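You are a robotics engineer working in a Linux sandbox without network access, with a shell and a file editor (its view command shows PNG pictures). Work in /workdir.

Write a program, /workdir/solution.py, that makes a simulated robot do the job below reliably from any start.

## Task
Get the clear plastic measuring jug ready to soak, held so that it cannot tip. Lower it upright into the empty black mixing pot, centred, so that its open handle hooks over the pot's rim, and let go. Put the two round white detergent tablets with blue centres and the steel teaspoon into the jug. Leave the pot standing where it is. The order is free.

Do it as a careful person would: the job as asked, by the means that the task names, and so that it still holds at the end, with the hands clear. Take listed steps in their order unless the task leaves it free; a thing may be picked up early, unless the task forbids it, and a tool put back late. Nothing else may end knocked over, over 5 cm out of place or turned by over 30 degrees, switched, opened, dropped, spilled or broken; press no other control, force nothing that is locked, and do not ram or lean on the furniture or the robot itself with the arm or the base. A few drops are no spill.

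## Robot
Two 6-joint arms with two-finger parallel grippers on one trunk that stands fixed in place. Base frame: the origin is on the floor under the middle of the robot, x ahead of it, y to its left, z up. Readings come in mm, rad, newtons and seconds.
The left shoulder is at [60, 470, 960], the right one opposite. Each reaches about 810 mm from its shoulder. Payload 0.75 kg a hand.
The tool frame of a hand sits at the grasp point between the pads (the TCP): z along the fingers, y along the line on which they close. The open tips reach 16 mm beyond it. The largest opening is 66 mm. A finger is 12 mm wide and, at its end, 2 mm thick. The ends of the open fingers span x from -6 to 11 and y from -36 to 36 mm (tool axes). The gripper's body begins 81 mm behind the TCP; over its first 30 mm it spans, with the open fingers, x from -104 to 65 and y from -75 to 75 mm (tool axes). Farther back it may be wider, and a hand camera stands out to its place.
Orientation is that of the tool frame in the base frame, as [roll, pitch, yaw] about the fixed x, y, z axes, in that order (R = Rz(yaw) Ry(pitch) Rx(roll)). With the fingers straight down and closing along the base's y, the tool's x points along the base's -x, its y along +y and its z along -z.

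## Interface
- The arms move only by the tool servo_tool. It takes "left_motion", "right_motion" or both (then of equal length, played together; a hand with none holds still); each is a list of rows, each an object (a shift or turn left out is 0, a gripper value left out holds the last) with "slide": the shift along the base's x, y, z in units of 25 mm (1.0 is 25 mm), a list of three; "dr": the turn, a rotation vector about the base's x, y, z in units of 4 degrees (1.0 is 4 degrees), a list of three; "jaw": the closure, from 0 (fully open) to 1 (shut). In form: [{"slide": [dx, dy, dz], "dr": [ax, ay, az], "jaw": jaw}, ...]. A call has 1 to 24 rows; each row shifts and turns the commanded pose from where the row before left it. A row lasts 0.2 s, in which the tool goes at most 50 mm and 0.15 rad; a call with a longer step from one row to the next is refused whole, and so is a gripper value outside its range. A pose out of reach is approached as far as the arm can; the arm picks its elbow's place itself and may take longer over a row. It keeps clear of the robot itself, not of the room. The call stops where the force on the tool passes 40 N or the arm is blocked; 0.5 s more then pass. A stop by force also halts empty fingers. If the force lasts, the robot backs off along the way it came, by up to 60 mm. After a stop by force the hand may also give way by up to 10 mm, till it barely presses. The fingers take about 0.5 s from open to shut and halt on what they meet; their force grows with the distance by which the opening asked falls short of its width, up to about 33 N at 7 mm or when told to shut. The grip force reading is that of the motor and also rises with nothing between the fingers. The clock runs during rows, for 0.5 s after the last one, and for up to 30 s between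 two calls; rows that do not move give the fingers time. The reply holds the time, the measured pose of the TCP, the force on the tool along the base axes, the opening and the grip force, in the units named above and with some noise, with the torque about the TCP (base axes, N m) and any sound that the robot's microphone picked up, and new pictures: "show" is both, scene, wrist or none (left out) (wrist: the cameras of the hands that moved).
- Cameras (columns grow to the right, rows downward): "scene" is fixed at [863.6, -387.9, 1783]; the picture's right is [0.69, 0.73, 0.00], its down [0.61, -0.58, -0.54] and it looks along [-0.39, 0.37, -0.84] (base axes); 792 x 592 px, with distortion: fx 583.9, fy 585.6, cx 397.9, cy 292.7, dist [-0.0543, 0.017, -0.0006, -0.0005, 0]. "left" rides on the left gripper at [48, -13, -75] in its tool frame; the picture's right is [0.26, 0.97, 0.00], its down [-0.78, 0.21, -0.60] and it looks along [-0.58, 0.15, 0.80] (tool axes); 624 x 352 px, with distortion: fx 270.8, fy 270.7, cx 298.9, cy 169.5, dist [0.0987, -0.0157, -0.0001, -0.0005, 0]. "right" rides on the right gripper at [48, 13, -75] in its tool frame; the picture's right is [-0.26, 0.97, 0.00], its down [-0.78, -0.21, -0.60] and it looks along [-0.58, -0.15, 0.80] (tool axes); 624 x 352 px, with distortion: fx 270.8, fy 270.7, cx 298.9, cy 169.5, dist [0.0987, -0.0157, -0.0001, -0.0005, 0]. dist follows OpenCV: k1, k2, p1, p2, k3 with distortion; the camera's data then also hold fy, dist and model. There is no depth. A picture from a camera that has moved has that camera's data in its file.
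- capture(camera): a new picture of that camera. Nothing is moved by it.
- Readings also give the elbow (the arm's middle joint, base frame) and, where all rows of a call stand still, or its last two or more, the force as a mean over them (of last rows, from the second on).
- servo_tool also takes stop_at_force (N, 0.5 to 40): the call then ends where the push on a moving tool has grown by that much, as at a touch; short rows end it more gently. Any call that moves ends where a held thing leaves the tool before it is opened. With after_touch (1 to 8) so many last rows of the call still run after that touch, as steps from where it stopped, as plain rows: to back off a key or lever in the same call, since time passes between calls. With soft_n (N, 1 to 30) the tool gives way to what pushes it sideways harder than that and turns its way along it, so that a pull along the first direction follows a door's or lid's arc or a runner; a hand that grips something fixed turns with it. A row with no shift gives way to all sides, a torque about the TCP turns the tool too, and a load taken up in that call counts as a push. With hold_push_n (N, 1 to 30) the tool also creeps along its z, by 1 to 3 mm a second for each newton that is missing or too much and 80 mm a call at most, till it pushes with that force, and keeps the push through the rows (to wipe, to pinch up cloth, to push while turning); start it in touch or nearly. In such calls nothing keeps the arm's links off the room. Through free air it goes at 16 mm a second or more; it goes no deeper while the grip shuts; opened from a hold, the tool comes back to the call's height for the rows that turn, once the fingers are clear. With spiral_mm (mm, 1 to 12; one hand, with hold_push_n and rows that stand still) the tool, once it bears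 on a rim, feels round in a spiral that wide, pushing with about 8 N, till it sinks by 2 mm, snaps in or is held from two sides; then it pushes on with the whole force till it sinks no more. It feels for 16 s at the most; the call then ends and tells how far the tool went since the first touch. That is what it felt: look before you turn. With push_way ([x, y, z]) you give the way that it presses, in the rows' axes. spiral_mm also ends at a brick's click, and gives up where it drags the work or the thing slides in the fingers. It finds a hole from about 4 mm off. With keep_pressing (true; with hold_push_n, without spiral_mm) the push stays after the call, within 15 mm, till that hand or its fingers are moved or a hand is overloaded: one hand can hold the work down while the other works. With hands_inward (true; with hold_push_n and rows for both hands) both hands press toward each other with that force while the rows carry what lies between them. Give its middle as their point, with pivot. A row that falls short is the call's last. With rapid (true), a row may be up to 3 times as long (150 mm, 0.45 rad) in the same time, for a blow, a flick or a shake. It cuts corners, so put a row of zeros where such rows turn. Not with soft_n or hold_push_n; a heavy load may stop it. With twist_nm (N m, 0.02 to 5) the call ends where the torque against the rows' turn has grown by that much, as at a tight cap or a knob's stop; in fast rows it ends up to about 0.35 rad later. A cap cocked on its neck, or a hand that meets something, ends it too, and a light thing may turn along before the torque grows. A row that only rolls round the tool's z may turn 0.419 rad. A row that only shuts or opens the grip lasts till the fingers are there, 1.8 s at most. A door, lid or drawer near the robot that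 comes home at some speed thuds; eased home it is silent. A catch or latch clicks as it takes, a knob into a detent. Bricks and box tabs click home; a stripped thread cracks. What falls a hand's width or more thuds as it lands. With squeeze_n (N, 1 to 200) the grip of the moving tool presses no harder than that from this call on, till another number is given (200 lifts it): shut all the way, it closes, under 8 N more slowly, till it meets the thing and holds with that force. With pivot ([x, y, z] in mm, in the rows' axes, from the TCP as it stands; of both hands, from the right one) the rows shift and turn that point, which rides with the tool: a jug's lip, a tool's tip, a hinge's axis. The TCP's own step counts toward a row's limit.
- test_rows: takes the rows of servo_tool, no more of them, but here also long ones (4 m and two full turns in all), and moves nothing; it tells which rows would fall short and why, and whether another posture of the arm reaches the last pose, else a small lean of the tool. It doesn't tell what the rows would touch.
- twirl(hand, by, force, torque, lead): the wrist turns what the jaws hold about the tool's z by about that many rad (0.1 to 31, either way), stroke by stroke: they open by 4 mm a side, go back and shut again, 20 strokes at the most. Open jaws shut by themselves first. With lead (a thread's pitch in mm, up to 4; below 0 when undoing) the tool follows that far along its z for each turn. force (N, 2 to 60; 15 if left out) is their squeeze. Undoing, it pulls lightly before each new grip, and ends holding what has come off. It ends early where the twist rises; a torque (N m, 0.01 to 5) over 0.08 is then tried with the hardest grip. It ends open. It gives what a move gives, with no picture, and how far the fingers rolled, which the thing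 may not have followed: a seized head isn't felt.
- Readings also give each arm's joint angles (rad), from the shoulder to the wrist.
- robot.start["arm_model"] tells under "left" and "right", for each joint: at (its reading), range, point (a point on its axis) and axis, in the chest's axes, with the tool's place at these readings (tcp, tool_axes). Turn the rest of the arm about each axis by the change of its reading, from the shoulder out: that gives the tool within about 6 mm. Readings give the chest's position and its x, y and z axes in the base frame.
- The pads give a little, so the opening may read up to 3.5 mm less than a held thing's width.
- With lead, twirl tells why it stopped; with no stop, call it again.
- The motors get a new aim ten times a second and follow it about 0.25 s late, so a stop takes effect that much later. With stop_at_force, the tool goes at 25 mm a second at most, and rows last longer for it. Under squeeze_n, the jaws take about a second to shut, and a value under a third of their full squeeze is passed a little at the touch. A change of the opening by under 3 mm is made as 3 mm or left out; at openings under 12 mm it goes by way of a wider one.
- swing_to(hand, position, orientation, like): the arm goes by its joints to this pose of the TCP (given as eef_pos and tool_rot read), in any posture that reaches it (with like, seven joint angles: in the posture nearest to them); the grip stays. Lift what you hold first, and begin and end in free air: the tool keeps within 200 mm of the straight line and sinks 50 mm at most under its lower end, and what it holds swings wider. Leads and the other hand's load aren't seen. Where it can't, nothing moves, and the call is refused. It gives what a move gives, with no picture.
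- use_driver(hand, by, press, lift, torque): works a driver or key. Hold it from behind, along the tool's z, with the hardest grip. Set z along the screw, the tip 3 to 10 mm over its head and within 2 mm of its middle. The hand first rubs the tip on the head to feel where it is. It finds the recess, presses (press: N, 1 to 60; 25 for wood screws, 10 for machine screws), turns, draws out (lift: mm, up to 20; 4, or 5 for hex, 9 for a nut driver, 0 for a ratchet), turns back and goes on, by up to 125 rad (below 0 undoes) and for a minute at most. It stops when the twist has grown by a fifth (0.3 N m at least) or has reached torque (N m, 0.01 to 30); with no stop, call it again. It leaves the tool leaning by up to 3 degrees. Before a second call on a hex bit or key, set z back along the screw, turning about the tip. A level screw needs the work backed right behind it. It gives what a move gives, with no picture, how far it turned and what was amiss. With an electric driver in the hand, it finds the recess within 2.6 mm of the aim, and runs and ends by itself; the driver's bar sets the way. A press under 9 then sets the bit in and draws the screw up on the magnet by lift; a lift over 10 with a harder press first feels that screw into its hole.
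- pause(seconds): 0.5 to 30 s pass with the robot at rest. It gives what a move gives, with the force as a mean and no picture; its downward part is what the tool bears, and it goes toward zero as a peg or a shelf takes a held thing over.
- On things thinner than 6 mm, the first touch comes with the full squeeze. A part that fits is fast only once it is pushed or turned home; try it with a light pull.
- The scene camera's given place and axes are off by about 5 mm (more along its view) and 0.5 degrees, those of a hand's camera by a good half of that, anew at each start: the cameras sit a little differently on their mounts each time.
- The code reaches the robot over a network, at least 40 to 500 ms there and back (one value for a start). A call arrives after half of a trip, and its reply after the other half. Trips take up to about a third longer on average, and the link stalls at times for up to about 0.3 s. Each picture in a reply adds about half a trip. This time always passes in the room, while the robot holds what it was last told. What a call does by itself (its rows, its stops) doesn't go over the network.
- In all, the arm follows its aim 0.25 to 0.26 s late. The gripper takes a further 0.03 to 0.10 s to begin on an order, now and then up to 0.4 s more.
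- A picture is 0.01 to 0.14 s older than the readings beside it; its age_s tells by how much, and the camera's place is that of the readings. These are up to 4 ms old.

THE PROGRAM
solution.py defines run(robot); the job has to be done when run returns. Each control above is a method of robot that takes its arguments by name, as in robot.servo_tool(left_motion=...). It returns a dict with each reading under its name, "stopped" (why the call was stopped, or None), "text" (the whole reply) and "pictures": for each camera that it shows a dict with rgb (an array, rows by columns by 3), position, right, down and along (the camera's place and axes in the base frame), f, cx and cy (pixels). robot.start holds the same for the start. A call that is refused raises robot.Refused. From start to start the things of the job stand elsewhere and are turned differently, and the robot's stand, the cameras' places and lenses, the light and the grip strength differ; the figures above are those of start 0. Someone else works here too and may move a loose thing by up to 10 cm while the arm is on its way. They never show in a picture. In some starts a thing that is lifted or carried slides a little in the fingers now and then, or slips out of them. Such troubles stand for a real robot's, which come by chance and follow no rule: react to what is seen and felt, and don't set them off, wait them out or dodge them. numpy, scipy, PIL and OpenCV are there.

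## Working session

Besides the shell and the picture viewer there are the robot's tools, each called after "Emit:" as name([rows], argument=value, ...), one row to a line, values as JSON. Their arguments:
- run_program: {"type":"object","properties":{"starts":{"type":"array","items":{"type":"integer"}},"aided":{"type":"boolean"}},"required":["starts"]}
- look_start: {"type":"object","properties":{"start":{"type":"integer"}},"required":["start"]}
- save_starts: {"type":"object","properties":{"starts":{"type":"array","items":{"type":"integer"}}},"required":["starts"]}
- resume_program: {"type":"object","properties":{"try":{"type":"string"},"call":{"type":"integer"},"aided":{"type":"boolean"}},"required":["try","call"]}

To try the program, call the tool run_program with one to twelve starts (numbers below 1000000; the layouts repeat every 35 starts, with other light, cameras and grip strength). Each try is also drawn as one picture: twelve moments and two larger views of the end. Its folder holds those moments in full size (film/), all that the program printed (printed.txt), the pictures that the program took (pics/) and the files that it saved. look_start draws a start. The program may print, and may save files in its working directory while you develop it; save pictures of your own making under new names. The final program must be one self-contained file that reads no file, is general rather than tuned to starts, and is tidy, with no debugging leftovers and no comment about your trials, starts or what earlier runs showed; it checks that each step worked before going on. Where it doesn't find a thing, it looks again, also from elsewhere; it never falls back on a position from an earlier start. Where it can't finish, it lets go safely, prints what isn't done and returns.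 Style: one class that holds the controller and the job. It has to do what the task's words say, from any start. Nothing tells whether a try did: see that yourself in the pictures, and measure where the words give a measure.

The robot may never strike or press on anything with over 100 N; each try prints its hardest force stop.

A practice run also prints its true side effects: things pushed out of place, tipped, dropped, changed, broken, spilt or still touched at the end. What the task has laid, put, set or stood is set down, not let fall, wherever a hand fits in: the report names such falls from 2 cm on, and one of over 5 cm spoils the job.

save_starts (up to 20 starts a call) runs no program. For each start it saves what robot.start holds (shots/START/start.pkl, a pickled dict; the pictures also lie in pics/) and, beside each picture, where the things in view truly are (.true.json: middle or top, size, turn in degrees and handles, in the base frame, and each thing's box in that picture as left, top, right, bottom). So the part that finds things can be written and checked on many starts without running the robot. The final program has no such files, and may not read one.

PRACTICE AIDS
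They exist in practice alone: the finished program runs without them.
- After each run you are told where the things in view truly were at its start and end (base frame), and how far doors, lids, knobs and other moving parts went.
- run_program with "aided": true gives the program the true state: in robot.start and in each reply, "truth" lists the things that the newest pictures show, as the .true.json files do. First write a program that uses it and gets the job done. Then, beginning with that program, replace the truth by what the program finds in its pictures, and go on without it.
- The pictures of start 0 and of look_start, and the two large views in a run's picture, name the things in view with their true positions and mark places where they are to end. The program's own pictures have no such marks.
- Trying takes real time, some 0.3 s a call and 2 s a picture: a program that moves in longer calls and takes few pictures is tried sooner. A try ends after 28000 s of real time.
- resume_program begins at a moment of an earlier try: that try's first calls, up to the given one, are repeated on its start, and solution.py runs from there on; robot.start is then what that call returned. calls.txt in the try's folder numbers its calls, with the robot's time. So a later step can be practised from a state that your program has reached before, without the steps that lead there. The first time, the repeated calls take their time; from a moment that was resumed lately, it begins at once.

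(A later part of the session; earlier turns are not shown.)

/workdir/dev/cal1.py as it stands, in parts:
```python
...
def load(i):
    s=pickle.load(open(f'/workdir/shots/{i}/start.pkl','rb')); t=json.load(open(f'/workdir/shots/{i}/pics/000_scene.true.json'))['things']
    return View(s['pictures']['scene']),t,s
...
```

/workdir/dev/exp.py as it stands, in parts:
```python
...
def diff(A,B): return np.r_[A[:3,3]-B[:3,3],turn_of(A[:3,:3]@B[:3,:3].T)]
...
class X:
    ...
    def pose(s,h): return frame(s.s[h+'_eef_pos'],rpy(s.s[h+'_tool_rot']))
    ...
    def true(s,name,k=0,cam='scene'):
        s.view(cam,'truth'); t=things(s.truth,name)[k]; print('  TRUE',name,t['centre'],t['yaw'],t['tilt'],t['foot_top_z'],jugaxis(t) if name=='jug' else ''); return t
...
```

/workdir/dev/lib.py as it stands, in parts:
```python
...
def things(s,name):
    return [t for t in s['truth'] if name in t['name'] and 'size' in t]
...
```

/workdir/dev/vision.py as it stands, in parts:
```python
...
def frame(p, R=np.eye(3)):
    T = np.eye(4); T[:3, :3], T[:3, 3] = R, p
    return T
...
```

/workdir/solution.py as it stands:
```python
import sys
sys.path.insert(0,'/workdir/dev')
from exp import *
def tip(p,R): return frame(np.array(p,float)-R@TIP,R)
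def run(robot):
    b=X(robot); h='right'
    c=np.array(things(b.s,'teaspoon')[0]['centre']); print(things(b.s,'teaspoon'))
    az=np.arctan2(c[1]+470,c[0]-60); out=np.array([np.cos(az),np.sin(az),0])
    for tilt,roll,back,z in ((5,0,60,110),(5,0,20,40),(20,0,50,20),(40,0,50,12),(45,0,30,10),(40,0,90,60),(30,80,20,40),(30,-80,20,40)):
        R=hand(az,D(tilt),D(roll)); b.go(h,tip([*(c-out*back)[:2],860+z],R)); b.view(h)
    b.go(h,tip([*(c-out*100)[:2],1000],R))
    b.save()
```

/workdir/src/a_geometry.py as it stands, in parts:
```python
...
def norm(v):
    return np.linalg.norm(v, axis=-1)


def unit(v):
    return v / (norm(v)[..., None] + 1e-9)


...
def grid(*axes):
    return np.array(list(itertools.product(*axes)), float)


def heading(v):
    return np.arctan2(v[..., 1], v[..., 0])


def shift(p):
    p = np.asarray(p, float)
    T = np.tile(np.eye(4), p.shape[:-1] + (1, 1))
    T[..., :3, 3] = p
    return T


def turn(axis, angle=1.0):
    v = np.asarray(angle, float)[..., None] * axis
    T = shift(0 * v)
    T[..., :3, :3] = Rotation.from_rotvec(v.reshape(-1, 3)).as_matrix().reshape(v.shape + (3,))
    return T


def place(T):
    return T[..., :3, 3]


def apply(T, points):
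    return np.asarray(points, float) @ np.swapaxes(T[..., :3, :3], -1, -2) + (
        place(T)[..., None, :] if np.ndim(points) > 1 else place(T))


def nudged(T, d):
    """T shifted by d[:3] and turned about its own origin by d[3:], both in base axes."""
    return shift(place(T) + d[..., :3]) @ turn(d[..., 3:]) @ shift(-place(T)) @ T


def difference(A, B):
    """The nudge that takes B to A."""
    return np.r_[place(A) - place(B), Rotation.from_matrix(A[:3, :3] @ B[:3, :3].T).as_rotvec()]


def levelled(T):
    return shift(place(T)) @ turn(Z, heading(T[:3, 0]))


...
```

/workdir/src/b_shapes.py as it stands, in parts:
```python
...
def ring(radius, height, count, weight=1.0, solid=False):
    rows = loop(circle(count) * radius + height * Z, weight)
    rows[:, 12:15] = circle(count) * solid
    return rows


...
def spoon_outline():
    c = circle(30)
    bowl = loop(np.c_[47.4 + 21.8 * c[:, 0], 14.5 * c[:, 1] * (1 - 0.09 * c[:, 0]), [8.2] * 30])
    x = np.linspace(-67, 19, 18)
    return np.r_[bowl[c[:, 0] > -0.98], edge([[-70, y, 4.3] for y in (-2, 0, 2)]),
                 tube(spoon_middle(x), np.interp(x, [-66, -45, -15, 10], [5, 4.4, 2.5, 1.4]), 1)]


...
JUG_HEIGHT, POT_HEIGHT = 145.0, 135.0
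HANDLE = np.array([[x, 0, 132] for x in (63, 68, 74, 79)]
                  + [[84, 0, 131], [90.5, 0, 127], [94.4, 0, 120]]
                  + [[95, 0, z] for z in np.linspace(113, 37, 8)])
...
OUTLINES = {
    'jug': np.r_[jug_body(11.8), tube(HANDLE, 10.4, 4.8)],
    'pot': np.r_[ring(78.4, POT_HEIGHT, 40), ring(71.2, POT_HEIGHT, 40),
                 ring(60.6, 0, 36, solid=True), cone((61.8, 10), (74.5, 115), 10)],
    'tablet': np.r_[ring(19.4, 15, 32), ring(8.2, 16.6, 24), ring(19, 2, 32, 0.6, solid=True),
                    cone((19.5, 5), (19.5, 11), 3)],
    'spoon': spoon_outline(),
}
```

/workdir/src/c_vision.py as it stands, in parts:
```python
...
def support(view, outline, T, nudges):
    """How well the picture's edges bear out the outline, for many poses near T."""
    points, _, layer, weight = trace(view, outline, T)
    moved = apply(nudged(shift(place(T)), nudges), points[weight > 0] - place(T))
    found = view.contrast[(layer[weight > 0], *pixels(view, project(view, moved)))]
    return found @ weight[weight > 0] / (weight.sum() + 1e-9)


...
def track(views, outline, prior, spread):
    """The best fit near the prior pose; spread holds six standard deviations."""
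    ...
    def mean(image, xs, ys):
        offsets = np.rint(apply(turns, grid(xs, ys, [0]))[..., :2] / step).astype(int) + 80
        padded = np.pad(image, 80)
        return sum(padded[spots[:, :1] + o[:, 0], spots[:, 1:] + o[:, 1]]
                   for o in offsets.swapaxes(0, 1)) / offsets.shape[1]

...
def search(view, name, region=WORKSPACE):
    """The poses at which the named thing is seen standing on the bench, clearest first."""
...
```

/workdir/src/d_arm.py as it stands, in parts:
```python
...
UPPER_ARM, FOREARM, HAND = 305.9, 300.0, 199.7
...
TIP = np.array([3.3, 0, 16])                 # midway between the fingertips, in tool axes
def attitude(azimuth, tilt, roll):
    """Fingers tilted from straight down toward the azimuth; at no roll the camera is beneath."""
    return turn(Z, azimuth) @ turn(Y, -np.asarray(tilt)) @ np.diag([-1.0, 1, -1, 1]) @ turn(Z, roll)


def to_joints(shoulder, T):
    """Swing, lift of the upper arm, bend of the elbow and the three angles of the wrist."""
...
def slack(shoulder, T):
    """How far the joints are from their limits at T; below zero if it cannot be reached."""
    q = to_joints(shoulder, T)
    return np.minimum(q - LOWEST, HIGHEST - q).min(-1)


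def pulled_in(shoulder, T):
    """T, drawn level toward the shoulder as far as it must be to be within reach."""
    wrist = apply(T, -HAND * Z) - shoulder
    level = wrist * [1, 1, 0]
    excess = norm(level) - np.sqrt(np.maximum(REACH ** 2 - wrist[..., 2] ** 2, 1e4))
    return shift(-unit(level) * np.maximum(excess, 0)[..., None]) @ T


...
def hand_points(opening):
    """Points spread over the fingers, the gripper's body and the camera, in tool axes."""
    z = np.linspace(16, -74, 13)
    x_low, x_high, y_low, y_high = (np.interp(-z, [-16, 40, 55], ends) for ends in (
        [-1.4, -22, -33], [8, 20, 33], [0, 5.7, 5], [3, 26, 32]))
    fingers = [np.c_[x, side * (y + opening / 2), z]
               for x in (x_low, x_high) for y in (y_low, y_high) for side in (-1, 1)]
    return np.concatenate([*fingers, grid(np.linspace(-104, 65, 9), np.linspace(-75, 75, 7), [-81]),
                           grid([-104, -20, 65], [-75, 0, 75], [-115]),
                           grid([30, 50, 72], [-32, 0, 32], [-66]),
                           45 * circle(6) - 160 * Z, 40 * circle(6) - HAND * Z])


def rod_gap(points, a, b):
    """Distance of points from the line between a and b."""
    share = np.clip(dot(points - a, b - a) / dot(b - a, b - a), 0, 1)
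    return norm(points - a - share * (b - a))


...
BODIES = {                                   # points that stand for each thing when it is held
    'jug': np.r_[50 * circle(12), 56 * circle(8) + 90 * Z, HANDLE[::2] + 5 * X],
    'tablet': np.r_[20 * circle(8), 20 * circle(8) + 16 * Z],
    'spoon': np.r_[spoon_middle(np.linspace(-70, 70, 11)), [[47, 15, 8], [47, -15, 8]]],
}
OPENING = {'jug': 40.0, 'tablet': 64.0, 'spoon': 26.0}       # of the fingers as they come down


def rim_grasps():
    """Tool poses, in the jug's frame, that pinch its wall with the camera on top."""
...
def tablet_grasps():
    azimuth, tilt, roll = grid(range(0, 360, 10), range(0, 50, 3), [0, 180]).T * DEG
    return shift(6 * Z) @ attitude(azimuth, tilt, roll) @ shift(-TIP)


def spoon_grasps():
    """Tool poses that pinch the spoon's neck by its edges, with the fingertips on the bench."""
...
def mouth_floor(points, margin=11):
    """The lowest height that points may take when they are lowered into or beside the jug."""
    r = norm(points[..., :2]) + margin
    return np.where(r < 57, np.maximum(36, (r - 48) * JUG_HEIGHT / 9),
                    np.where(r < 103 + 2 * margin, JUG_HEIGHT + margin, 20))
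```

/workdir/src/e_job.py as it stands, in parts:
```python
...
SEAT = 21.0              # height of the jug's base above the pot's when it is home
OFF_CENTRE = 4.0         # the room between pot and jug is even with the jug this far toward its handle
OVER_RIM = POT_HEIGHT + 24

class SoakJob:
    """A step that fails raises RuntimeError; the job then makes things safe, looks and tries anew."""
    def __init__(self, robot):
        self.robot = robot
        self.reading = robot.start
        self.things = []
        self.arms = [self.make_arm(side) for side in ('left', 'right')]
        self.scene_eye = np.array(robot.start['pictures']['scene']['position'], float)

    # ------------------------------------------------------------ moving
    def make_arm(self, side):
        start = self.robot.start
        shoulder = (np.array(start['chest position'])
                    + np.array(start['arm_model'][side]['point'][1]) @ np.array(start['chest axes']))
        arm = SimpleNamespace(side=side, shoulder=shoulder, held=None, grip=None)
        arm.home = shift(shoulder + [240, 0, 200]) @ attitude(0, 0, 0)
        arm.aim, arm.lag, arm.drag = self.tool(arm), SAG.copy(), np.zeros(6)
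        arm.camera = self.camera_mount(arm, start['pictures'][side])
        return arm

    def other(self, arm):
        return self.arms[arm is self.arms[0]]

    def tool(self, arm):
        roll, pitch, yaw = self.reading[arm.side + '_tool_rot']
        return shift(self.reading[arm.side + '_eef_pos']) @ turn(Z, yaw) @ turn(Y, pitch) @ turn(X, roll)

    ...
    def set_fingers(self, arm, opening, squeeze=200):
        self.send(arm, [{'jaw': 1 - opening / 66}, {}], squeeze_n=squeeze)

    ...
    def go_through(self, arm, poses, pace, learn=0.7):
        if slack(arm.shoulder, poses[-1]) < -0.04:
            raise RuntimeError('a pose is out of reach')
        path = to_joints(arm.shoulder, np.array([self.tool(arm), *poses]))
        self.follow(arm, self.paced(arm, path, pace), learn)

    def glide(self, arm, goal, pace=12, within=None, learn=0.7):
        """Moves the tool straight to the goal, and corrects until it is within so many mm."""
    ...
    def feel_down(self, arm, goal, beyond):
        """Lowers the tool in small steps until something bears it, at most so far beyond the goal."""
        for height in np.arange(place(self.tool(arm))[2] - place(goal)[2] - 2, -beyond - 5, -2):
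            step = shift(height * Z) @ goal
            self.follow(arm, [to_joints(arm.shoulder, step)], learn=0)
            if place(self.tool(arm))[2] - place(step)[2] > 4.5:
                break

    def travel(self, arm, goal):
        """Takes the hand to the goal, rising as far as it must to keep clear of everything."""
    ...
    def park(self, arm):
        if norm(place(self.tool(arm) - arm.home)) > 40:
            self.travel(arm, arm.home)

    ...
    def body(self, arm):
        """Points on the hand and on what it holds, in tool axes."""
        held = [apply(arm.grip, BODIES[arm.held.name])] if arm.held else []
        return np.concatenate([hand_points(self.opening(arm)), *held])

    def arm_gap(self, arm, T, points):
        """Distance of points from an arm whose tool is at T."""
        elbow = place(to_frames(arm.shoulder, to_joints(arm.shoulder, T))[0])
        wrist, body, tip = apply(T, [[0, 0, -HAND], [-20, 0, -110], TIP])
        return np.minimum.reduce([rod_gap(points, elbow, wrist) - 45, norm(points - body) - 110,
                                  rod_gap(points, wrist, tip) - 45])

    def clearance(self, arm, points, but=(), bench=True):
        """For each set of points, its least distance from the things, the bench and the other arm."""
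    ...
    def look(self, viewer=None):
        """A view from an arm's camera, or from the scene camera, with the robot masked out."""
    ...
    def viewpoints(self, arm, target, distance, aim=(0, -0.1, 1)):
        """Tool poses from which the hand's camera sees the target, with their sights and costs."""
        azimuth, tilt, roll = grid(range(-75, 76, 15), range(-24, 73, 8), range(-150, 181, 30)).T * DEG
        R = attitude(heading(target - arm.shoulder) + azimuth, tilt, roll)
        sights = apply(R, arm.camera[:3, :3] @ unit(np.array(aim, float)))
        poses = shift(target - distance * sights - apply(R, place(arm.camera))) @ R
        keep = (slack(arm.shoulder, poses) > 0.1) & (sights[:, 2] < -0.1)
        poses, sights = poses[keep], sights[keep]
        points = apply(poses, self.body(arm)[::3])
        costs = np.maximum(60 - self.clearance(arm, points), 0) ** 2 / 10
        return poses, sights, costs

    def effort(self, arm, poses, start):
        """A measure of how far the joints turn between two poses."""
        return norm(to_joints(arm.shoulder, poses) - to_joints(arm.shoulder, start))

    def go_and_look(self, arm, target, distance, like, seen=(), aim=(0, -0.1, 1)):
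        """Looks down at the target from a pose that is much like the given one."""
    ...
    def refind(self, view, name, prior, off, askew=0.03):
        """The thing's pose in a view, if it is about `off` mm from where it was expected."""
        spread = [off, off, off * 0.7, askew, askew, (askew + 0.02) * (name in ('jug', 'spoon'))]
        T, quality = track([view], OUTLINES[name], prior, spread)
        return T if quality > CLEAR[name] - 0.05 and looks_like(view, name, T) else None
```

```bash
cd /workdir/src; wc -l *.py; tail -20 e_job.py; tail -25 c_vision.py
```

```text
   83 a_geometry.py
   88 b_shapes.py
  238 c_vision.py
  129 d_arm.py
  213 e_job.py
  751 total
    def effort(self, arm, poses, start):
        """A measure of how far the joints turn between two poses."""
        return norm(to_joints(arm.shoulder, poses) - to_joints(arm.shoulder, start))

    def go_and_look(self, arm, target, distance, like, seen=(), aim=(0, -0.1, 1)):
        """Looks down at the target from a pose that is much like the given one."""
        poses, sights, costs = self.viewpoints(arm, target, distance, aim)
        if not len(poses):
            raise RuntimeError('the hand cannot look there')
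        lines = target - sights[:, None] * np.linspace(40, distance, 8)[:, None]
        costs += (np.maximum(30 - self.clearance(arm, lines, seen, bench=False), 0)
                  + 40 * (1 + sights[:, 2]) + 15 * self.effort(arm, poses, like))
        self.travel(arm, poses[costs.argmin()])
        return self.look(arm)

    def refind(self, view, name, prior, off, askew=0.03):
        """The thing's pose in a view, if it is about `off` mm from where it was expected."""
        spread = [off, off, off * 0.7, askew, askew, (askew + 0.02) * (name in ('jug', 'spoon'))]
        T, quality = track([view], OUTLINES[name], prior, spread)
        return T if quality > CLEAR[name] - 0.05 and looks_like(view, name, T) else None
    if name == 'tablet':
        return paler > 0.12 and np.median(inner[:, 0]) > np.median(outer[:, 0]) + 0.05
    return 0.03 < paler < 0.28 and np.ptp(inner[:, 0]) > 0.35


def search(view, name, region=WORKSPACE):
    """The poses at which the named thing is seen standing on the bench, clearest first."""
    outline = OUTLINES[name]
    if name in ('jug', 'pot'):
        spots = tall_spots(view, ROUND_JUG if name == 'jug' else outline, region)
    else:
        spots = flat_spots(view, name, region)
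    yaws = {'jug': np.arange(0, 360, 6), 'spoon': np.arange(-6, 7, 2)}.get(name, np.zeros(1)) * DEG
    nudges = np.c_[grid(*[np.arange(-8, 9, 2)] * 2), np.zeros((81, 4))]
    spread = np.array([6, 6, 4, 0.01, 0.01, 0.03 * (len(yaws) > 1)])
    results = []
    for spot in spots:
        poses = spot @ turn(Z, yaws)
        merit = np.array([support(view, outline, T, nudges) for T in poses])
        i, j = np.unravel_index(merit.argmax(), merit.shape)
        start = nudged(poses[i], nudges[j])
        T, quality = fit([view], outline, start, spread, start, (2, 2, 1.4, 1.4, 1, 1, 1, 1))
        if quality > CLEAR[name] and looks_like(view, name, T):
            results.append((quality, T))
    return [T for _, T in sorted(results, key=lambda result: -result[0])]
```

```bash
cd /workdir/src; python - <<'EOF'
s=open('d_arm.py').read()
s=s.replace("grid([30, 50, 72], [-32, 0, 32], [-66])","grid([30, 48, 65], [-32, 0, 32], [-66])")
s=s.replace("range(0, 50, 3), [0, 180]).T * DEG\n    return shift(6 * Z)","range(0, 56, 3), [0, 180]).T * DEG\n    return shift(6 * Z)")
s+='''

def shortfall(value, wanted):
    return np.maximum(wanted - value, 0)


def strain(room):
    """The cost of a pose that leaves the joints only so much slack."""
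    return 300 * shortfall(room, 0.35) ** 2 + 1000 * (room < 0.02)


GRASPS = {'jug': rim_grasps(), 'tablet': tablet_grasps(), 'spoon': spoon_grasps()}
'''
open('d_arm.py','w').write(s)
s=open('b_shapes.py').read()
s=s.replace("""    'spoon': spoon_outline(),
}
""","""    'spoon': spoon_outline(),
}


def jug_outside(height):
    \"\"\"What shows of the jug's outline when its base is at this height in the pot.\"\"\"
    jug = OUTLINES['jug']
    return jug[(jug[:, 2] + height > POT_HEIGHT + 4) | (jug[:, 0] > 80)]
""")
open('b_shapes.py','w').write(s)
s=open('e_job.py').read()
s=s.replace("OVER_RIM = POT_HEIGHT + 24","OVER_RIM = POT_HEIGHT + 27")
s=s.replace("costs = np.maximum(60 - self.clearance(arm, points), 0) ** 2 / 10","costs = shortfall(self.clearance(arm, points), 60) ** 2 / 10")
s=s.replace("np.maximum(30 - self.clearance(arm, lines, seen, bench=False), 0)","shortfall(self.clearance(arm, lines, seen, bench=False), 30)")
s=s.replace("""        self.things = []
""","""        self.things = []
        self.seat = None                     # the jug's pose in the pot's frame, once it is there
        self.left_to_do = {'tablet': 2, 'spoon': 1}
""")
s=s.replace("held=None, grip=None)","held=None, grip=None, taken_at=None)")
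s+='''
    def bench_views(self):
        """Views of the bench: first the scene camera's, then the hands' from several places."""
        for arm in self.arms:
            self.park(arm)
        yield self.look()
        for x, inward in ((560, 330), (420, 430), (680, 250), (520, 120)):
            for arm in self.arms:
                target = np.array([x, arm.shoulder[1] - inward * np.sign(arm.shoulder[1]), BENCH])
                yield self.go_and_look(arm, target, 400, arm.home)
                self.park(arm)

    def note(self, view, wanted):
        """Adds what the view shows of the wanted things, up to so many of each. True if none is missing."""
        for name, count in wanted.items():
            for T in search(view, name):
                new = all(norm(place(T - thing.pose)[:2]) > {name: 38, 'pot': 75}.get(thing.name, 0)
                          for thing in self.things)
                if new and self.count(name) < count:
                    self.things.append(SimpleNamespace(name=name, pose=levelled(T)))
        return all(self.count(name) >= count for name, count in wanted.items())

    def count(self, name):
        return sum(thing.name == name for thing in self.things)

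    def survey(self, needed):
        """Finds everything anew, and keeps looking while one of the needed things is missing."""
        self.things = []
        for view in self.bench_views():
            if not self.thing('pot') and self.note(view, {'pot': 1}):
                self.note_seat(view)
            self.note(view, {'jug': 1, 'tablet': 2, 'spoon': 1})
            if all(self.count(name) >= count for name, count in needed.items()):
                return

    def note_seat(self, view):
        """Sees whether the jug is in the pot, and how it sits there."""
        pot, outline = self.thing('pot').pose, jug_outside(SEAT)
        poses = pot @ turn(Z, np.arange(0, 360, 6) * DEG) @ shift([OFF_CENTRE, 0, SEAT])
        nudges = np.c_[grid(*[np.arange(-6, 7, 2)] * 3), np.zeros((343, 3))]
        likeliest = max(poses, key=lambda T: support(view, outline, T, nudges).max())
        T, quality = track([view], outline, likeliest, [4, 4, 6, 0.03, 0.03, 0.05])
        self.seat = inverse(pot) @ T if quality > CLEAR['jug'] else None
        if self.seat is not None:
            self.things.append(SimpleNamespace(name='jug', pose=T))

    # ------------------------------------------------------------ taking and letting go

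    def grasp_costs(self, arm, thing):
        """The grasps of a thing that the arm can reach, with a cost for each."""
        grasps = GRASPS[thing.name]
        poses = thing.pose @ grasps
        room = np.minimum(slack(arm.shoulder, poses), slack(arm.shoulder, poses @ shift(-60 * Z)))
        grasps, poses, room = grasps[room > 0.02], poses[room > 0.02], room[room > 0.02]
        hand = hand_points(OPENING[thing.name])
        points = apply(poses, hand)
        gap = np.minimum(self.clearance(arm, points, [thing], bench=False),
                         points[:, hand[:, 2] < -50, 2].min(-1) - place(thing.pose)[2] + 4)
        if thing.name == 'jug':
            top_bar = apply(thing.pose, [HANDLE[0], HANDLE[6]])
            gap = np.minimum(gap, rod_gap(points, *top_bar).min(-1) - 6)
        costs = strain(room) + shortfall(gap, 18) ** 2 / 3 + 1000 * (gap < 4)
        return grasps, costs + 2 * self.effort(arm, poses, arm.home)

    def size_up(self, arm, thing, grasp):
        """Takes a first look at a thing from the hand that is to grasp it."""
        self.set_fingers(arm, 66)
        middle = apply(thing.pose, BODIES[thing.name]).mean(0)
        view = self.go_and_look(arm, middle, 300 if thing.name == 'jug' else 220,
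                                thing.pose @ grasp, [thing])
        self.follow_up(view, thing, 14, 0.04)

    def follow_up(self, view, thing, off, askew):
        T = self.refind(view, thing.name, thing.pose, off, askew)
        if T is None:
            raise RuntimeError(f'the {thing.name} is not where it was')
        thing.pose = T

    def close_in(self, arm, thing, grasp, far, near):
        """Brings the open fingers to within `near` mm of the grasp, looking again as they come."""
        self.travel(arm, thing.pose @ grasp @ shift(-far * Z))
        self.follow_up(self.look(arm), thing, 7, 0.025)
        for _ in range(3):
            before = thing.pose @ grasp
            self.glide(arm, before @ shift(-near * Z), within=2.5)
            self.follow_up(self.look(arm), thing, 3, 0.012)
            if norm(apply(thing.pose @ grasp, TIP) - apply(before, TIP)) < 5:
                break
        self.set_fingers(arm, OPENING[thing.name])

    def holds(self, arm, name):
        low, high = HELD_OPENING[name]
        return low < self.opening(arm) < high

    def check_grip(self, arm):
        if not self.holds(arm, arm.held.name):
            raise RuntimeError(f'the {arm.held.name} is not in the fingers')

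    def grip(self, arm, thing, grasp):
        self.set_fingers(arm, 0, 18 if thing.name == 'tablet' else 200)
        arm.held, arm.grip, arm.taken_at = thing, inverse(grasp), self.tool(arm)
        self.check_grip(arm)

    def let_go(self, arm):
        self.set_fingers(arm, min(self.opening(arm) + (9 if self.opening(arm) > 20 else 15), 66))
        arm.held = None

    def rise(self, arm, by):
        lifts = shift(np.linspace(0, by, 7)[1:, None] * Z)
        self.go_through(arm, pulled_in(arm.shoulder, lifts @ self.tool(arm)), 14)

    def put_back(self, arm):
        """Sets what the hand holds down where it was taken."""
        above = shift(25 * Z) @ arm.taken_at
        if norm(place(self.tool(arm) - arm.taken_at)) > 60:
            if arm.held.name == 'jug':
                start = self.tool(arm)
                way = difference(above, start)
                self.go_through(arm, self.carry_path(arm, start @ arm.grip, arm.grip, above @ arm.grip,
                                                     way[5]), 16)
            else:
                self.rise(arm, 40 + shortfall(self.clearance(arm, apply(self.tool(arm), self.body(arm))), 0) * 2)
                self.travel(arm, pulled_in(arm.shoulder, above))
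        self.glide(arm, shift(12 * Z) @ arm.taken_at, 8)
        self.feel_down(arm, arm.taken_at, 3)

    def make_safe(self):
        """Empties the hands and draws them up."""
        for arm in self.arms:
            steps = [self.put_back] if arm.held and self.holds(arm, arm.held.name) else []
            steps += [self.let_go] if arm.held or self.opening(arm) < 10 else []
            if norm(place(self.tool(arm) - arm.home)) > 40:
                steps += [lambda arm: self.rise(arm, 70)]
            for step in steps:
                try:
                    step(arm)
                except (RuntimeError, self.robot.Refused) as trouble:
                    print('While making safe:', trouble)

    # ------------------------------------------------------------ the jug

    def carry_path(self, arm, start, grip, end, spin):
        """Tool poses that take the upright jug over the pot's height from one pose to another."""
        level = BENCH + OVER_RIM + np.clip(place(arm.taken_at @ grip)[2] - BENCH, -15, 15)
        a, b = place(start), place(end)
        corners = [a, [*a[:2], max(level, a[2])], [*b[:2], max(level, b[2])], b]
        points = np.concatenate([np.linspace(p, q, 10) for p, q in zip(corners, corners[1:])])
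        spins = np.r_[np.zeros(10), np.linspace(0, spin, 10), np.full(10, spin)]
        return pulled_in(arm.shoulder, shift(points) @ turn(Z, spins) @ shift(-a) @ start @ inverse(grip))

    def plan_carry(self, arms, jug, pot):
        """The arm, the grasp and the turn with which the jug goes into the pot most easily."""
        spins = np.arange(-150, 151, 10) * DEG
        options = []
        for arm in arms:
            grasps, costs = self.grasp_costs(arm, jug)
            over = (shift(place(pot.pose) + OVER_RIM * Z) @ turn(Z, spins)[:, None]
                    @ shift(-place(jug.pose)) @ jug.pose @ grasps)
            room = np.minimum(slack(arm.shoulder, over),
                              slack(arm.shoulder, shift((SEAT - OVER_RIM) * Z) @ over))
            costs = (costs + strain(room) + 6 * np.abs(spins)[:, None]
                     + 4 * self.effort(arm, over, jug.pose @ grasps)
                     + 200 * shortfall(-grasps[:, 2, 2], 0.8) ** 1.5)
            options += [(costs[i, j], arm, grasps[j], spins[i], over[i, j])
                        for i, j in zip(*np.unravel_index(np.argsort(costs, None)[:150], costs.shape))]
        for cost, arm, grasp, spin, over in sorted(options, key=lambda option: option[0]):
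            arm.taken_at = jug.pose @ grasp
            path = self.carry_path(arm, jug.pose, inverse(grasp), over @ inverse(grasp), spin)
            points = apply(path, np.r_[hand_points(4), apply(inverse(grasp), BODIES['jug'])])
            if (cost < 1000 and slack(arm.shoulder, path).min() > 0
                    and np.abs(np.diff(to_joints(arm.shoulder, path), axis=0)).max() < 1
                    and self.clearance(arm, points[3:], [jug], bench=False).min() > 8):
                return arm, grasp, spin, over
        raise RuntimeError('no hand can take the jug to the pot')

    def post_watcher(self, watcher, pot, carrier_poses):
        """Sets the free hand where its camera sees the pot from the side, out of the way."""
        target, carrier = place(pot.pose) + 165 * Z, self.other(watcher)
        poses, sights, costs = self.viewpoints(watcher, target, 310, (0, 0, 1))
        points = apply(poses, self.body(watcher)[::3])
        lines = target - sights[:, None] * np.linspace(60, 310, 6)[:, None]
        for T in carrier_poses:
            costs += shortfall(self.arm_gap(carrier, T, points).min(-1), 70)
            costs += shortfall(self.arm_gap(carrier, T, lines).min(-1), 40) / 2
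        to_scene = unit(self.scene_eye - target)
        scene_line = target + to_scene * np.linspace(0, 400, 9)[:, None]
        costs += [shortfall(self.arm_gap(watcher, T, scene_line).min(), 90) / 2 for T in poses]
        costs += (100 * np.abs(sights[:, 2] + 0.42) + 30 * (sights @ to_scene) ** 2
                  + 8 * self.effort(watcher, poses, watcher.home)
                  + 40 * np.abs(apply(poses, watcher.camera[:3, 0]) - place(poses))[:, 2])
        self.set_fingers(watcher, 66)
        self.travel(watcher, poses[costs.argmin()])

    def jug_from_pot(self, cameras, expected, off):
        """The held jug's pose in the pot's frame. Each camera's error drops out, as it sees both."""
        outline, views, poses = jug_outside(place(expected)[2]), [], []
        for camera in cameras:
            view = self.look(camera.arm)
            pot = self.refind(view, 'pot', camera.pot, off, 0.003 + 0.003 * off * bool(camera.arm))
            if pot is None:
                continue
            camera.pot = pot
            jug, quality = track([view], outline, pot @ expected, [off] * 3 + [0.01 + 0.003 * off] * 2 + [0.06])
            if quality > CLEAR['jug'] - 0.08:
                poses.append(inverse(pot) @ jug)
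                camera.pot = pot @ turn(Z, heading(poses[-1][:3, 0]) - heading(poses[0][:3, 0]))
                to_pot = inverse(camera.pot)
                view.eye, view.axes = apply(to_pot, view.eye), to_pot[:3, :3] @ view.axes
                views.append(view)
        if not views:
            raise RuntimeError('the jug and the pot are not seen together')
        return max((fit(views, outline, T, np.array([8, 8, 8, 0.04, 0.04, 0.04]), T) for T in poses),
                   key=lambda result: result[1])[0]

    def lower_jug(self, arm, watcher, pot):
        """Centres the jug over the pot and lowers it stage by stage until the pot bears it."""
        cameras = [SimpleNamespace(arm=viewer, pot=pot.pose) for viewer in (None, watcher)]
        stages = [OVER_RIM, POT_HEIGHT + 9, 108, 68, SEAT + 14]
        expected, off = inverse(pot.pose) @ self.tool(arm) @ arm.grip, 15
        for _ in range(14):
            self.check_grip(arm)
            seen = self.jug_from_pot(cameras, expected, off)
            held = self.tool(arm) @ arm.grip
            centred = turn(Z, heading(seen[:3, 0])) @ shift([OFF_CENTRE, 0, place(seen)[2]])
            error = difference(centred, seen)
            if norm(error[:2]) < 4.5 and norm(error[3:]) < 2.5 * DEG:
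                stages.pop(0)
            error[2] = (stages[0] if stages else SEAT) - place(seen)[2]
            goal = nudged(held, error) @ inverse(arm.grip)
            if not stages:
                self.glide(arm, shift(8 * Z) @ goal, 4, within=1.5)
                self.feel_down(arm, goal, 1)
                return
            self.glide(arm, goal, 7, within=1.5)
            expected, off = nudged(seen, difference(self.tool(arm) @ arm.grip, held)), 4
        raise RuntimeError('the jug could not be centred')

    def seat_jug(self):
        jug, pot = self.thing('jug'), self.thing('pot')
        arm, grasp, _, over = self.plan_carry(self.arms, jug, pot)
        self.post_watcher(self.other(arm), pot, [jug.pose @ grasp, over])
        self.size_up(arm, jug, grasp)
        arm, grasp, spin, over = self.plan_carry([arm], jug, pot)
        self.close_in(arm, jug, grasp, 75, 30)
        self.glide(arm, jug.pose @ grasp, 6, within=2)
        self.grip(arm, jug, inverse(jug.pose) @ self.tool(arm))
        self.go_through(arm, self.carry_path(arm, jug.pose, arm.grip, over @ arm.grip, spin), 16)
        self.lower_jug(arm, self.other(arm), pot)
        jug.pose = self.tool(arm) @ arm.grip
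        self.let_go(arm)
        self.glide(arm, self.tool(arm) @ shift(-55 * Z), 8)

    # ------------------------------------------------------------ the tablets and the spoon

    def plan_release(self, arm, name, grip, jug):
        """Cost, entry pose and release pose that take a held thing as deep into the jug as the hand fits."""
        held = apply(grip, BODIES[name])
        azimuth, tilt, roll = grid(range(-45, 46, 15), range(0, 86, 6), range(-160, 181, 20)).T * DEG
        R = attitude(heading(place(jug) - arm.shoulder) + azimuth, tilt, roll)
        R = shift(-apply(R, held.mean(0))) @ R
        R = R[(norm(apply(R, held)[..., :2]).max(-1) < 50)
              & (slack(arm.shoulder, shift(place(jug) + 130 * Z) @ R) > 0)]
        poses = (shift(grid([-16, -8, 0, 8, 16], [-16, -8, 0, 8, 16], [0]))[:, None] @ R).reshape(-1, 4, 4)
        if not len(poses):
            return np.inf, None, None
        hand = hand_points(49 if name == 'tablet' else 20)
        points = apply(poses, np.r_[held, hand]).astype(np.float32)
        height = (mouth_floor(points) - points[..., 2]).max(-1)
        lowest = points[:, :len(held), 2].min(-1) + height
        over_mouth = norm(points[:, :len(held), :2]).max(-1) < 42
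        release = shift(place(jug) + height[:, None] * Z) @ poses
        entry = shift(shortfall(lowest, JUG_HEIGHT + 28)[:, None] * Z) @ release
        costs = (lowest + strain(np.minimum(slack(arm.shoulder, release), slack(arm.shoulder, entry)))
                 + 1000 * ~(over_mouth | (lowest < JUG_HEIGHT - 45))
                 + 6 * self.effort(arm, release, arm.home))
        return min(zip(costs, entry, release), key=lambda option: option[0])

    def plan_loading(self, arms, thing):
        """The arm and the grasp with which a thing goes into the jug most easily."""
        options = []
        for arm in arms:
            grasps, costs = self.grasp_costs(arm, thing)
            if thing.name == 'spoon':
                costs += 120 * grasps[:, 2, 1] ** 2 - 50 * np.abs(grasps[:, 0, 2])
                kinds = 2 * (grasps[:, 0, 2] > 0) + (grasps[:, 0, 0] > 0)
            else:
                costs += 40 * (1 + grasps[:, 2, 2])
                kinds = np.zeros(len(grasps))
            for kind in set(kinds):
                best = np.where(kinds == kind, costs, np.inf).argmin()
                release = self.plan_release(arm, thing.name, inverse(grasps[best]), self.thing('jug').pose)
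                options.append((costs[best] + release[0], arm, grasps[best]))
        cost, arm, grasp = min(options, key=lambda option: option[0], default=(np.inf, None, None))
        if cost > 1000:
            raise RuntimeError(f'no hand can take the {thing.name} to the jug')
        return arm, grasp

    def pick_up(self, thing):
        arm, grasp = self.plan_loading(self.arms, thing)
        self.park(self.other(arm))
        self.size_up(arm, thing, grasp)
        arm, grasp = self.plan_loading([arm], thing)
        self.close_in(arm, thing, grasp, 60, 26)
        goal = thing.pose @ grasp
        if thing.name == 'spoon':
            self.glide(arm, goal @ shift(-9 * Z), 5, within=2)
            for opening in (OPENING['spoon'], 13):
                self.set_fingers(arm, opening)
                self.feel_down(arm, goal, 4)
        else:
            self.glide(arm, goal, 6, within=2.5)
        self.grip(arm, thing, grasp)
        self.rise(arm, 35)
        self.check_grip(arm)
        return arm

    def refind_stack(self, view, pot, off, askew):
        """The pose of the pot that holds the jug, as this view has it."""
        rim = ring(58.9, JUG_HEIGHT, 40)
        rim[:, :3] = apply(self.seat, rim[:, :3])
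        T, quality = track([view], np.r_[OUTLINES['pot'], rim], pot, [off, off, off, askew, askew, 0])
        if quality < CLEAR['pot'] - 0.1:
            raise RuntimeError('the pot is not where it was')
        return T

    def put_in_jug(self, arm):
        thing, jug, pot = arm.held, self.thing('jug'), self.thing('pot')
        cost, entry, release = self.plan_release(arm, thing.name, arm.grip, jug.pose)
        mouth = apply(jug.pose, JUG_HEIGHT * Z)
        view = self.go_and_look(arm, mouth - 20 * Z, 260, entry, [jug, pot], (0, -0.38, 1))
        seen = self.refind_stack(view, pot.pose, 14, 0.04)
        self.check_grip(arm)
        for move in (self.travel, self.glide):
            error = shift(apply(seen @ self.seat, JUG_HEIGHT * Z) - mouth)
            move(arm, error @ entry)
            seen = self.refind_stack(self.look(arm), seen, 6, 0.02)
        error = shift(apply(seen @ self.seat, JUG_HEIGHT * Z) - mouth)
        self.glide(arm, error @ entry, 8, within=3)
        self.glide(arm, error @ release, 8, within=3)
        self.check_grip(arm)
        self.let_go(arm)
        self.things = [other for other in self.things if other is not thing]
        self.left_to_do[thing.name] -= 1
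        self.rise(arm, shortfall(apply(release, TIP)[2], mouth[2] + 30))

    # ------------------------------------------------------------ the whole job

    def next_steps(self):
        """Looks over the bench and does what is still to do. True if nothing is."""
        self.survey({'pot': 1, 'jug': 1})
        if not (self.thing('pot') and self.thing('jug')):
            raise RuntimeError('the pot or the jug is not seen')
        if self.seat is None:
            self.seat_jug()
            return False
        for name in self.left_to_do:
            self.left_to_do[name] = max(self.left_to_do[name], self.count(name))
        if not any(self.left_to_do.values()):
            return True
        if not self.count('tablet') + self.count('spoon'):
            self.survey(self.left_to_do)
        for thing in [thing for thing in self.things if thing.name in self.left_to_do]:
            self.put_in_jug(self.pick_up(thing))
        return False

    def run(self):
        for _ in range(10):
            try:
                if self.next_steps():
                    print('Done: the jug stands in the pot, with both tablets and the teaspoon in it.')
                    return
            except (RuntimeError, self.robot.Refused) as trouble:
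                print('Trouble:', trouble)
                self.make_safe()
        print('Not done:', self.left_to_do)


def run(robot):
    SoakJob(robot).run()
'''
open('e_job.py','w').write(s)
s=open('d_arm.py').read()
s=s.replace("""# of the fingers as they come down
""","""# of the fingers as they come down
HELD_OPENING = {'jug': (1.0, 12), 'tablet': (12, 44), 'spoon': (0.5, 16)}
""")
open('d_arm.py','w').write(s)
EOF
cat > ../dev/tplan.py <<'EOF'
import sys,time,pickle,json,glob
exec(''.join(open(f).read() for f in sorted(glob.glob('/workdir/src/[a-e]_*.py'))))
np.set_printoptions(precision=1,suppress=True,linewidth=200)
def truth(t):
    a=t['yaw']*DEG; c=np.array(t['centre'][:2]+[860.])
    if 'jug' in t['name']: c-=14*np.array([np.cos(a),np.sin(a),0])
    return shift(c)@turn(Z,a*('jug' in t['name'] or 'spoon' in t['name']))
def dist(arm,T): return norm(apply(T,-HAND*Z)-arm.shoulder)
def tilt(T): return np.degrees(np.arccos(-T[2,2]))
def job(i):
    s=pickle.load(open(f'/workdir/shots/{i}/start.pkl','rb')); tt=json.load(open(f'/workdir/shots/{i}/pics/000_scene.true.json'))['things']
    j=SoakJob(SimpleNamespace(start=s,Refused=KeyError)); j.reading=dict(s)
    for a in j.arms: j.reading[a.side+'_eef_pos']=place(a.home); j.reading[a.side+'_tool_rot']=[np.pi,0,np.pi]
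    j.things=[SimpleNamespace(name=n,pose=truth(t)) for n in('pot','jug','tablet','spoon') for t in tt if n in t['name'] and 'size' in t]
    return j
if __name__=='__main__':
  for i in range(int(sys.argv[1]),int(sys.argv[2])):
    t0=time.time(); j=job(i); jug,pot=j.thing('jug'),j.thing('pot'); out=f'{i:2d} '
    try:
        arm,g,spin,over=j.plan_carry(j.arms,jug,pot)
        out+=f"jug {arm.side[0]} t{tilt(g):.0f} spin{np.degrees(spin):4.0f} d{dist(arm,jug.pose@g):.0f}/{dist(arm,over):.0f} q6 {np.degrees(to_joints(arm.shoulder,np.array([jug.pose@g,over]))[:,5]).round()}"
    except RuntimeError as e: out+='JUG FAIL'
    j.seat=shift([4,0,SEAT]); jug.pose=pot.pose@j.seat
    for th in list(j.things[2:]):
        try:
            arm,g=j.plan_loading(j.arms,th); c,entry,rel=j.plan_release(arm,th.name,inverse(g),jug.pose); low=apply(rel@inverse(g),BODIES[th.name])[:,2].min()-881
            out+=f" | {arm.side[0]} t{tilt(g):.0f} d{dist(arm,th.pose@g):.0f} rel t{tilt(rel):.0f} low{low:.0f} d{dist(arm,entry):.0f}"
            if th.name=='spoon': out+=f" cant{np.degrees(np.arcsin(abs(g[2,1]))):.0f} pitch{np.degrees(np.arcsin(g[0,2])):.0f} q6 {np.degrees(to_joints(arm.shoulder,np.array([th.pose@g,rel]))[:,5]).round()}"
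        except RuntimeError as e: out+=' | FAIL'
        j.things=[t for t in j.things if t is not th]
    print(out,f'{time.time()-t0:.0f}s',flush=True)
EOF
cd ../dev; (OMP_NUM_THREADS=1 python tplan.py 0 17 > o1.txt 2>&1 &) ; OMP_NUM_THREADS=1 python tplan.py 17 35 > o2.txt 2>&1; sleep 5; cat o1.txt o2.txt
```

```text
 0 jug l t36 spin   0 d549/558 q6 [ -85. -120.] | r t36 d577 rel t24 low110 d589 | r t6 d571 rel t30 low111 d569 | r t35 d554 rel t30 low56 d587 cant0 pitch-35 q6 [-103.    1.] 4s
 1 jug l t39 spin   0 d525/584 q6 [-107. -149.] | r t18 d577 rel t12 low107 d569 | r t6 d572 rel t6 low107 d578 | r t46 d578 rel t18 low43 d586 cant9 pitch45 q6 [-79. 124.] 3s
 2 jug l t36 spin   0 d514/563 q6 [ -65. -102.] | r t36 d568 rel t30 low116 d572 | r t0 d530 rel t30 low109 d576 | r t35 d539 rel t36 low60 d577 cant6 pitch-35 q6 [143.  -1.] 5s
 3 jug l t33 spin   0 d569/568 q6 [-108. -139.] | r t39 d567 rel t24 low109 d588 | r t3 d562 rel t30 low110 d578 | r t46 d585 rel t36 low56 d581 cant12 pitch45 q6 [ 80. 134.] 3s
 4 jug l t36 spin   0 d566/558 q6 [-101. -129.] | r t36 d580 rel t36 low122 d586 | r t24 d570 rel t36 low123 d576 | r t35 d567 rel t42 low68 d576 cant6 pitch-35 q6 [-74.  -0.] 3s
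 5 jug l t57 spin   0 d464/596 q6 [ -89. -153.] | r t27 d575 rel t12 low105 d570 | r t6 d534 rel t6 low103 d581 | r t41 d588 rel t30 low64 d561 cant33 pitch-25 q6 [-94. 119.] 4s
 6 jug l t33 spin   0 d541/562 q6 [ -72. -104.] | r t36 d577 rel t36 low126 d580 | r t9 d572 rel t36 low119 d579 | r t35 d583 rel t42 low64 d578 cant6 pitch35 q6 [-97.  -1.] 3s
 7 jug l t45 spin   0 d439/583 q6 [ -87. -140.] | r t36 d578 rel t24 low110 d580 | r t15 d568 rel t24 low103 d586 | r t35 d578 rel t30 low53 d581 cant3 pitch-35 q6 [158.  -0.] 3s
 8 jug l t42 spin   0 d449/586 q6 [ -96. -148.] | r t39 d567 rel t24 low109 d575 | r t3 d547 rel t24 low108 d578 | r t39 d595 rel t36 low70 d554 cant36 pitch-15 q6 [-78.  -2.] 3s
 9 jug l t36 spin -10 d520/582 q6 [149. 140.] | r t39 d567 rel t24 low109 d583 | r t30 d583 rel t30 low104 d571 | r t35 d476 rel t30 low53 d585 cant0 pitch-35 q6 [120.  -0.] 4s
10 jug l t48 spin   0 d439/587 q6 [ -92. -148.] | r t42 d565 rel t36 low120 d587 | r t3 d549 rel t36 low117 d583 | r t35 d583 rel t42 low68 d579 cant6 pitch-35 q6 [-122.   -0.] 3s
11 jug r t45 spin   0 d593/488 q6 [147. 134.] | r t27 d575 rel t12 low105 d568 | r t21 d522 rel t6 low99 d582 | r t46 d576 rel t18 low43 d584 cant9 pitch45 q6 [-84. 124.] 4s
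12 jug l t27 spin   0 d505/481 q6 [-104. -132.] | l t33 d572 rel t0 low103 d523 | l t42 d565 rel t6 low95 d509 | l t46 d590 rel t12 low43 d529 cant12 pitch-45 q6 [ -76. -109.] 4s
13 jug l t45 spin  20 d504/581 q6 [ -77. -140.] | r t27 d573 rel t12 low105 d576 | r t6 d543 rel t18 low104 d558 | r t35 d533 rel t24 low42 d579 cant0 pitch35 q6 [ 88. -38.] 4s
14 jug l t33 spin   0 d569/552 q6 [-106. -136.] | r t39 d567 rel t24 low109 d588 | r t15 d564 rel t30 low106 d571 | r t35 d578 rel t30 low55 d586 cant6 pitch-35 q6 [75.  1.] 4s
15 jug l t42 spin   0 d528/583 q6 [-106. -145.] | r t36 d578 rel t36 low122 d570 | r t12 d569 rel t36 low109 d578 | r t35 d543 rel t36 low62 d585 cant0 pitch-35 q6 [-80.  -0.] 4s
16 jug l t27 spin   0 d561/535 q6 [ -95. -127.] | r t42 d583 rel t30 low114 d586 | r t3 d560 rel t36 low113 d567 | r t32 d581 rel t36 low65 d582 cant21 pitch25 q6 [85.  0.] 4s
17 jug l t36 spin   0 d495/582 q6 [ -75. -122.] | r t39 d567 rel t30 low107 d582 | r t33 d557 rel t30 low104 d583 | r t45 d562 rel t36 low54 d587 cant3 pitch45 q6 [-73. 135.] 4s
18 jug l t51 spin -30 d486/587 q6 [106. 151.] | r t18 d577 rel t12 low107 d580 | r t3 d561 rel t12 low106 d581 | r t35 d577 rel t24 low46 d576 cant6 pitch-35 q6 [118.  -0.] 3s
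19 jug l t45 spin   0 d494/581 q6 [ -98. -146.] | r t39 d568 rel t24 low109 d589 | r t48 d595 rel t30 low112 d568 | r t33 d581 rel t30 low54 d588 cant15 pitch-30 q6 [68.  0.] 4s
20 jug l t36 spin   0 d567/575 q6 [-106. -144.] | r t39 d567 rel t24 low109 d590 | r t15 d560 rel t30 low106 d577 | r t35 d500 rel t30 low55 d588 cant3 pitch-35 q6 [-122.    1.] 4s
21 jug l t36 spin   0 d570/562 q6 [ -97. -129.] | r t36 d580 rel t24 low117 d584 | r t12 d562 rel t30 low116 d579 | r t42 d597 rel t36 low65 d584 cant24 pitch-35 q6 [ 86. 134.] 3s
22 jug l t54 spin  30 d508/589 q6 [ -73. -149.] | r t39 d572 rel t24 low110 d583 | r t51 d568 rel t24 low112 d582 | r t46 d585 rel t36 low55 d582 cant9 pitch45 q6 [ 78. 134.] 3s
23 jug l t48 spin   0 d459/585 q6 [ -97. -150.] | r t39 d574 rel t24 low115 d583 | r t9 d568 rel t30 low111 d572 | r t35 d534 rel t36 low54 d576 cant0 pitch35 q6 [123.  -1.] 3s
24 jug l t42 spin   0 d496/580 q6 [ -95. -141.] | r t39 d567 rel t24 low109 d584 | r t15 d561 rel t30 low106 d568 | r t31 d578 rel t30 low55 d583 cant9 pitch30 q6 [80.  0.] 4s
25 jug l t36 spin   0 d552/567 q6 [ -76. -110.] | r t39 d567 rel t30 low118 d583 | r t3 d551 rel t30 low110 d585 | r t35 d511 rel t36 low55 d585 cant3 pitch35 q6 [-144.    0.] 3s
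/workdir/dev/tplan.py:9: RuntimeWarning: invalid value encountered in arccos
  def tilt(T): return np.degrees(np.arccos(-T[2,2]))
26 jug l t39 spin -10 d479/584 q6 [147. 148.] | r t27 d573 rel t24 low112 d564 | r tnan d512 rel t18 low106 d583 | r t40 d556 rel t30 low53 d580 cant3 pitch-40 q6 [  96. -138.] 4s
27 jug l t48 spin   0 d567/585 q6 [-108. -149.] | r t27 d573 rel t12 low105 d566 | r t33 d563 rel t6 low96 d582 | r t35 d524 rel t24 low47 d562 cant0 pitch-35 q6 [-90.  -0.] 4s
28 jug l t39 spin -10 d489/583 q6 [150. 146.] | r t39 d567 rel t30 low115 d580 | r t21 d565 rel t30 low105 d587 | r t32 d562 rel t36 low60 d578 cant12 pitch30 q6 [49.  0.] 3s
29 jug l t36 spin   0 d540/571 q6 [ -81. -111.] | r t39 d567 rel t30 low107 d580 | r t12 d513 rel t30 low106 d573 | r t34 d593 rel t30 low57 d589 cant24 pitch-25 q6 [90. -0.] 4s
30 jug l t36 spin   0 d525/576 q6 [ -82. -120.] | r t39 d567 rel t36 low126 d582 | r t3 d554 rel t36 low117 d582 | r t43 d589 rel t48 low73 d580 cant36 pitch-25 q6 [100. 125.] 3s
31 jug l t39 spin   0 d422/581 q6 [ -80. -129.] | r t33 d582 rel t30 low117 d573 | r t30 d584 rel t30 low104 d581 | r t32 d474 rel t36 low60 d576 cant12 pitch30 q6 [-156.   -1.] 4s
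32 jug l t57 spin   0 d418/585 q6 [ -79. -143.] | r t27 d573 rel t12 low105 d581 | r t12 d505 rel t18 low103 d563 | r t35 d482 rel t24 low47 d576 cant3 pitch-35 q6 [-131.   -0.] 4s
33 jug l t42 spin   0 d438/581 q6 [ -88. -141.] | r t39 d567 rel t36 low121 d583 | r t33 d589 rel t36 low113 d582 | r t35 d472 rel t42 low68 d576 cant3 pitch-35 q6 [121.  -0.] 3s
34 jug l t36 spin   0 d520/542 q6 [ -65. -106.] | r t39 d567 rel t30 low115 d569 | r t0 d541 rel t30 low109 d573 | r t32 d579 rel t36 low60 d570 cant12 pitch30 q6 [77.  0.] 4s
```

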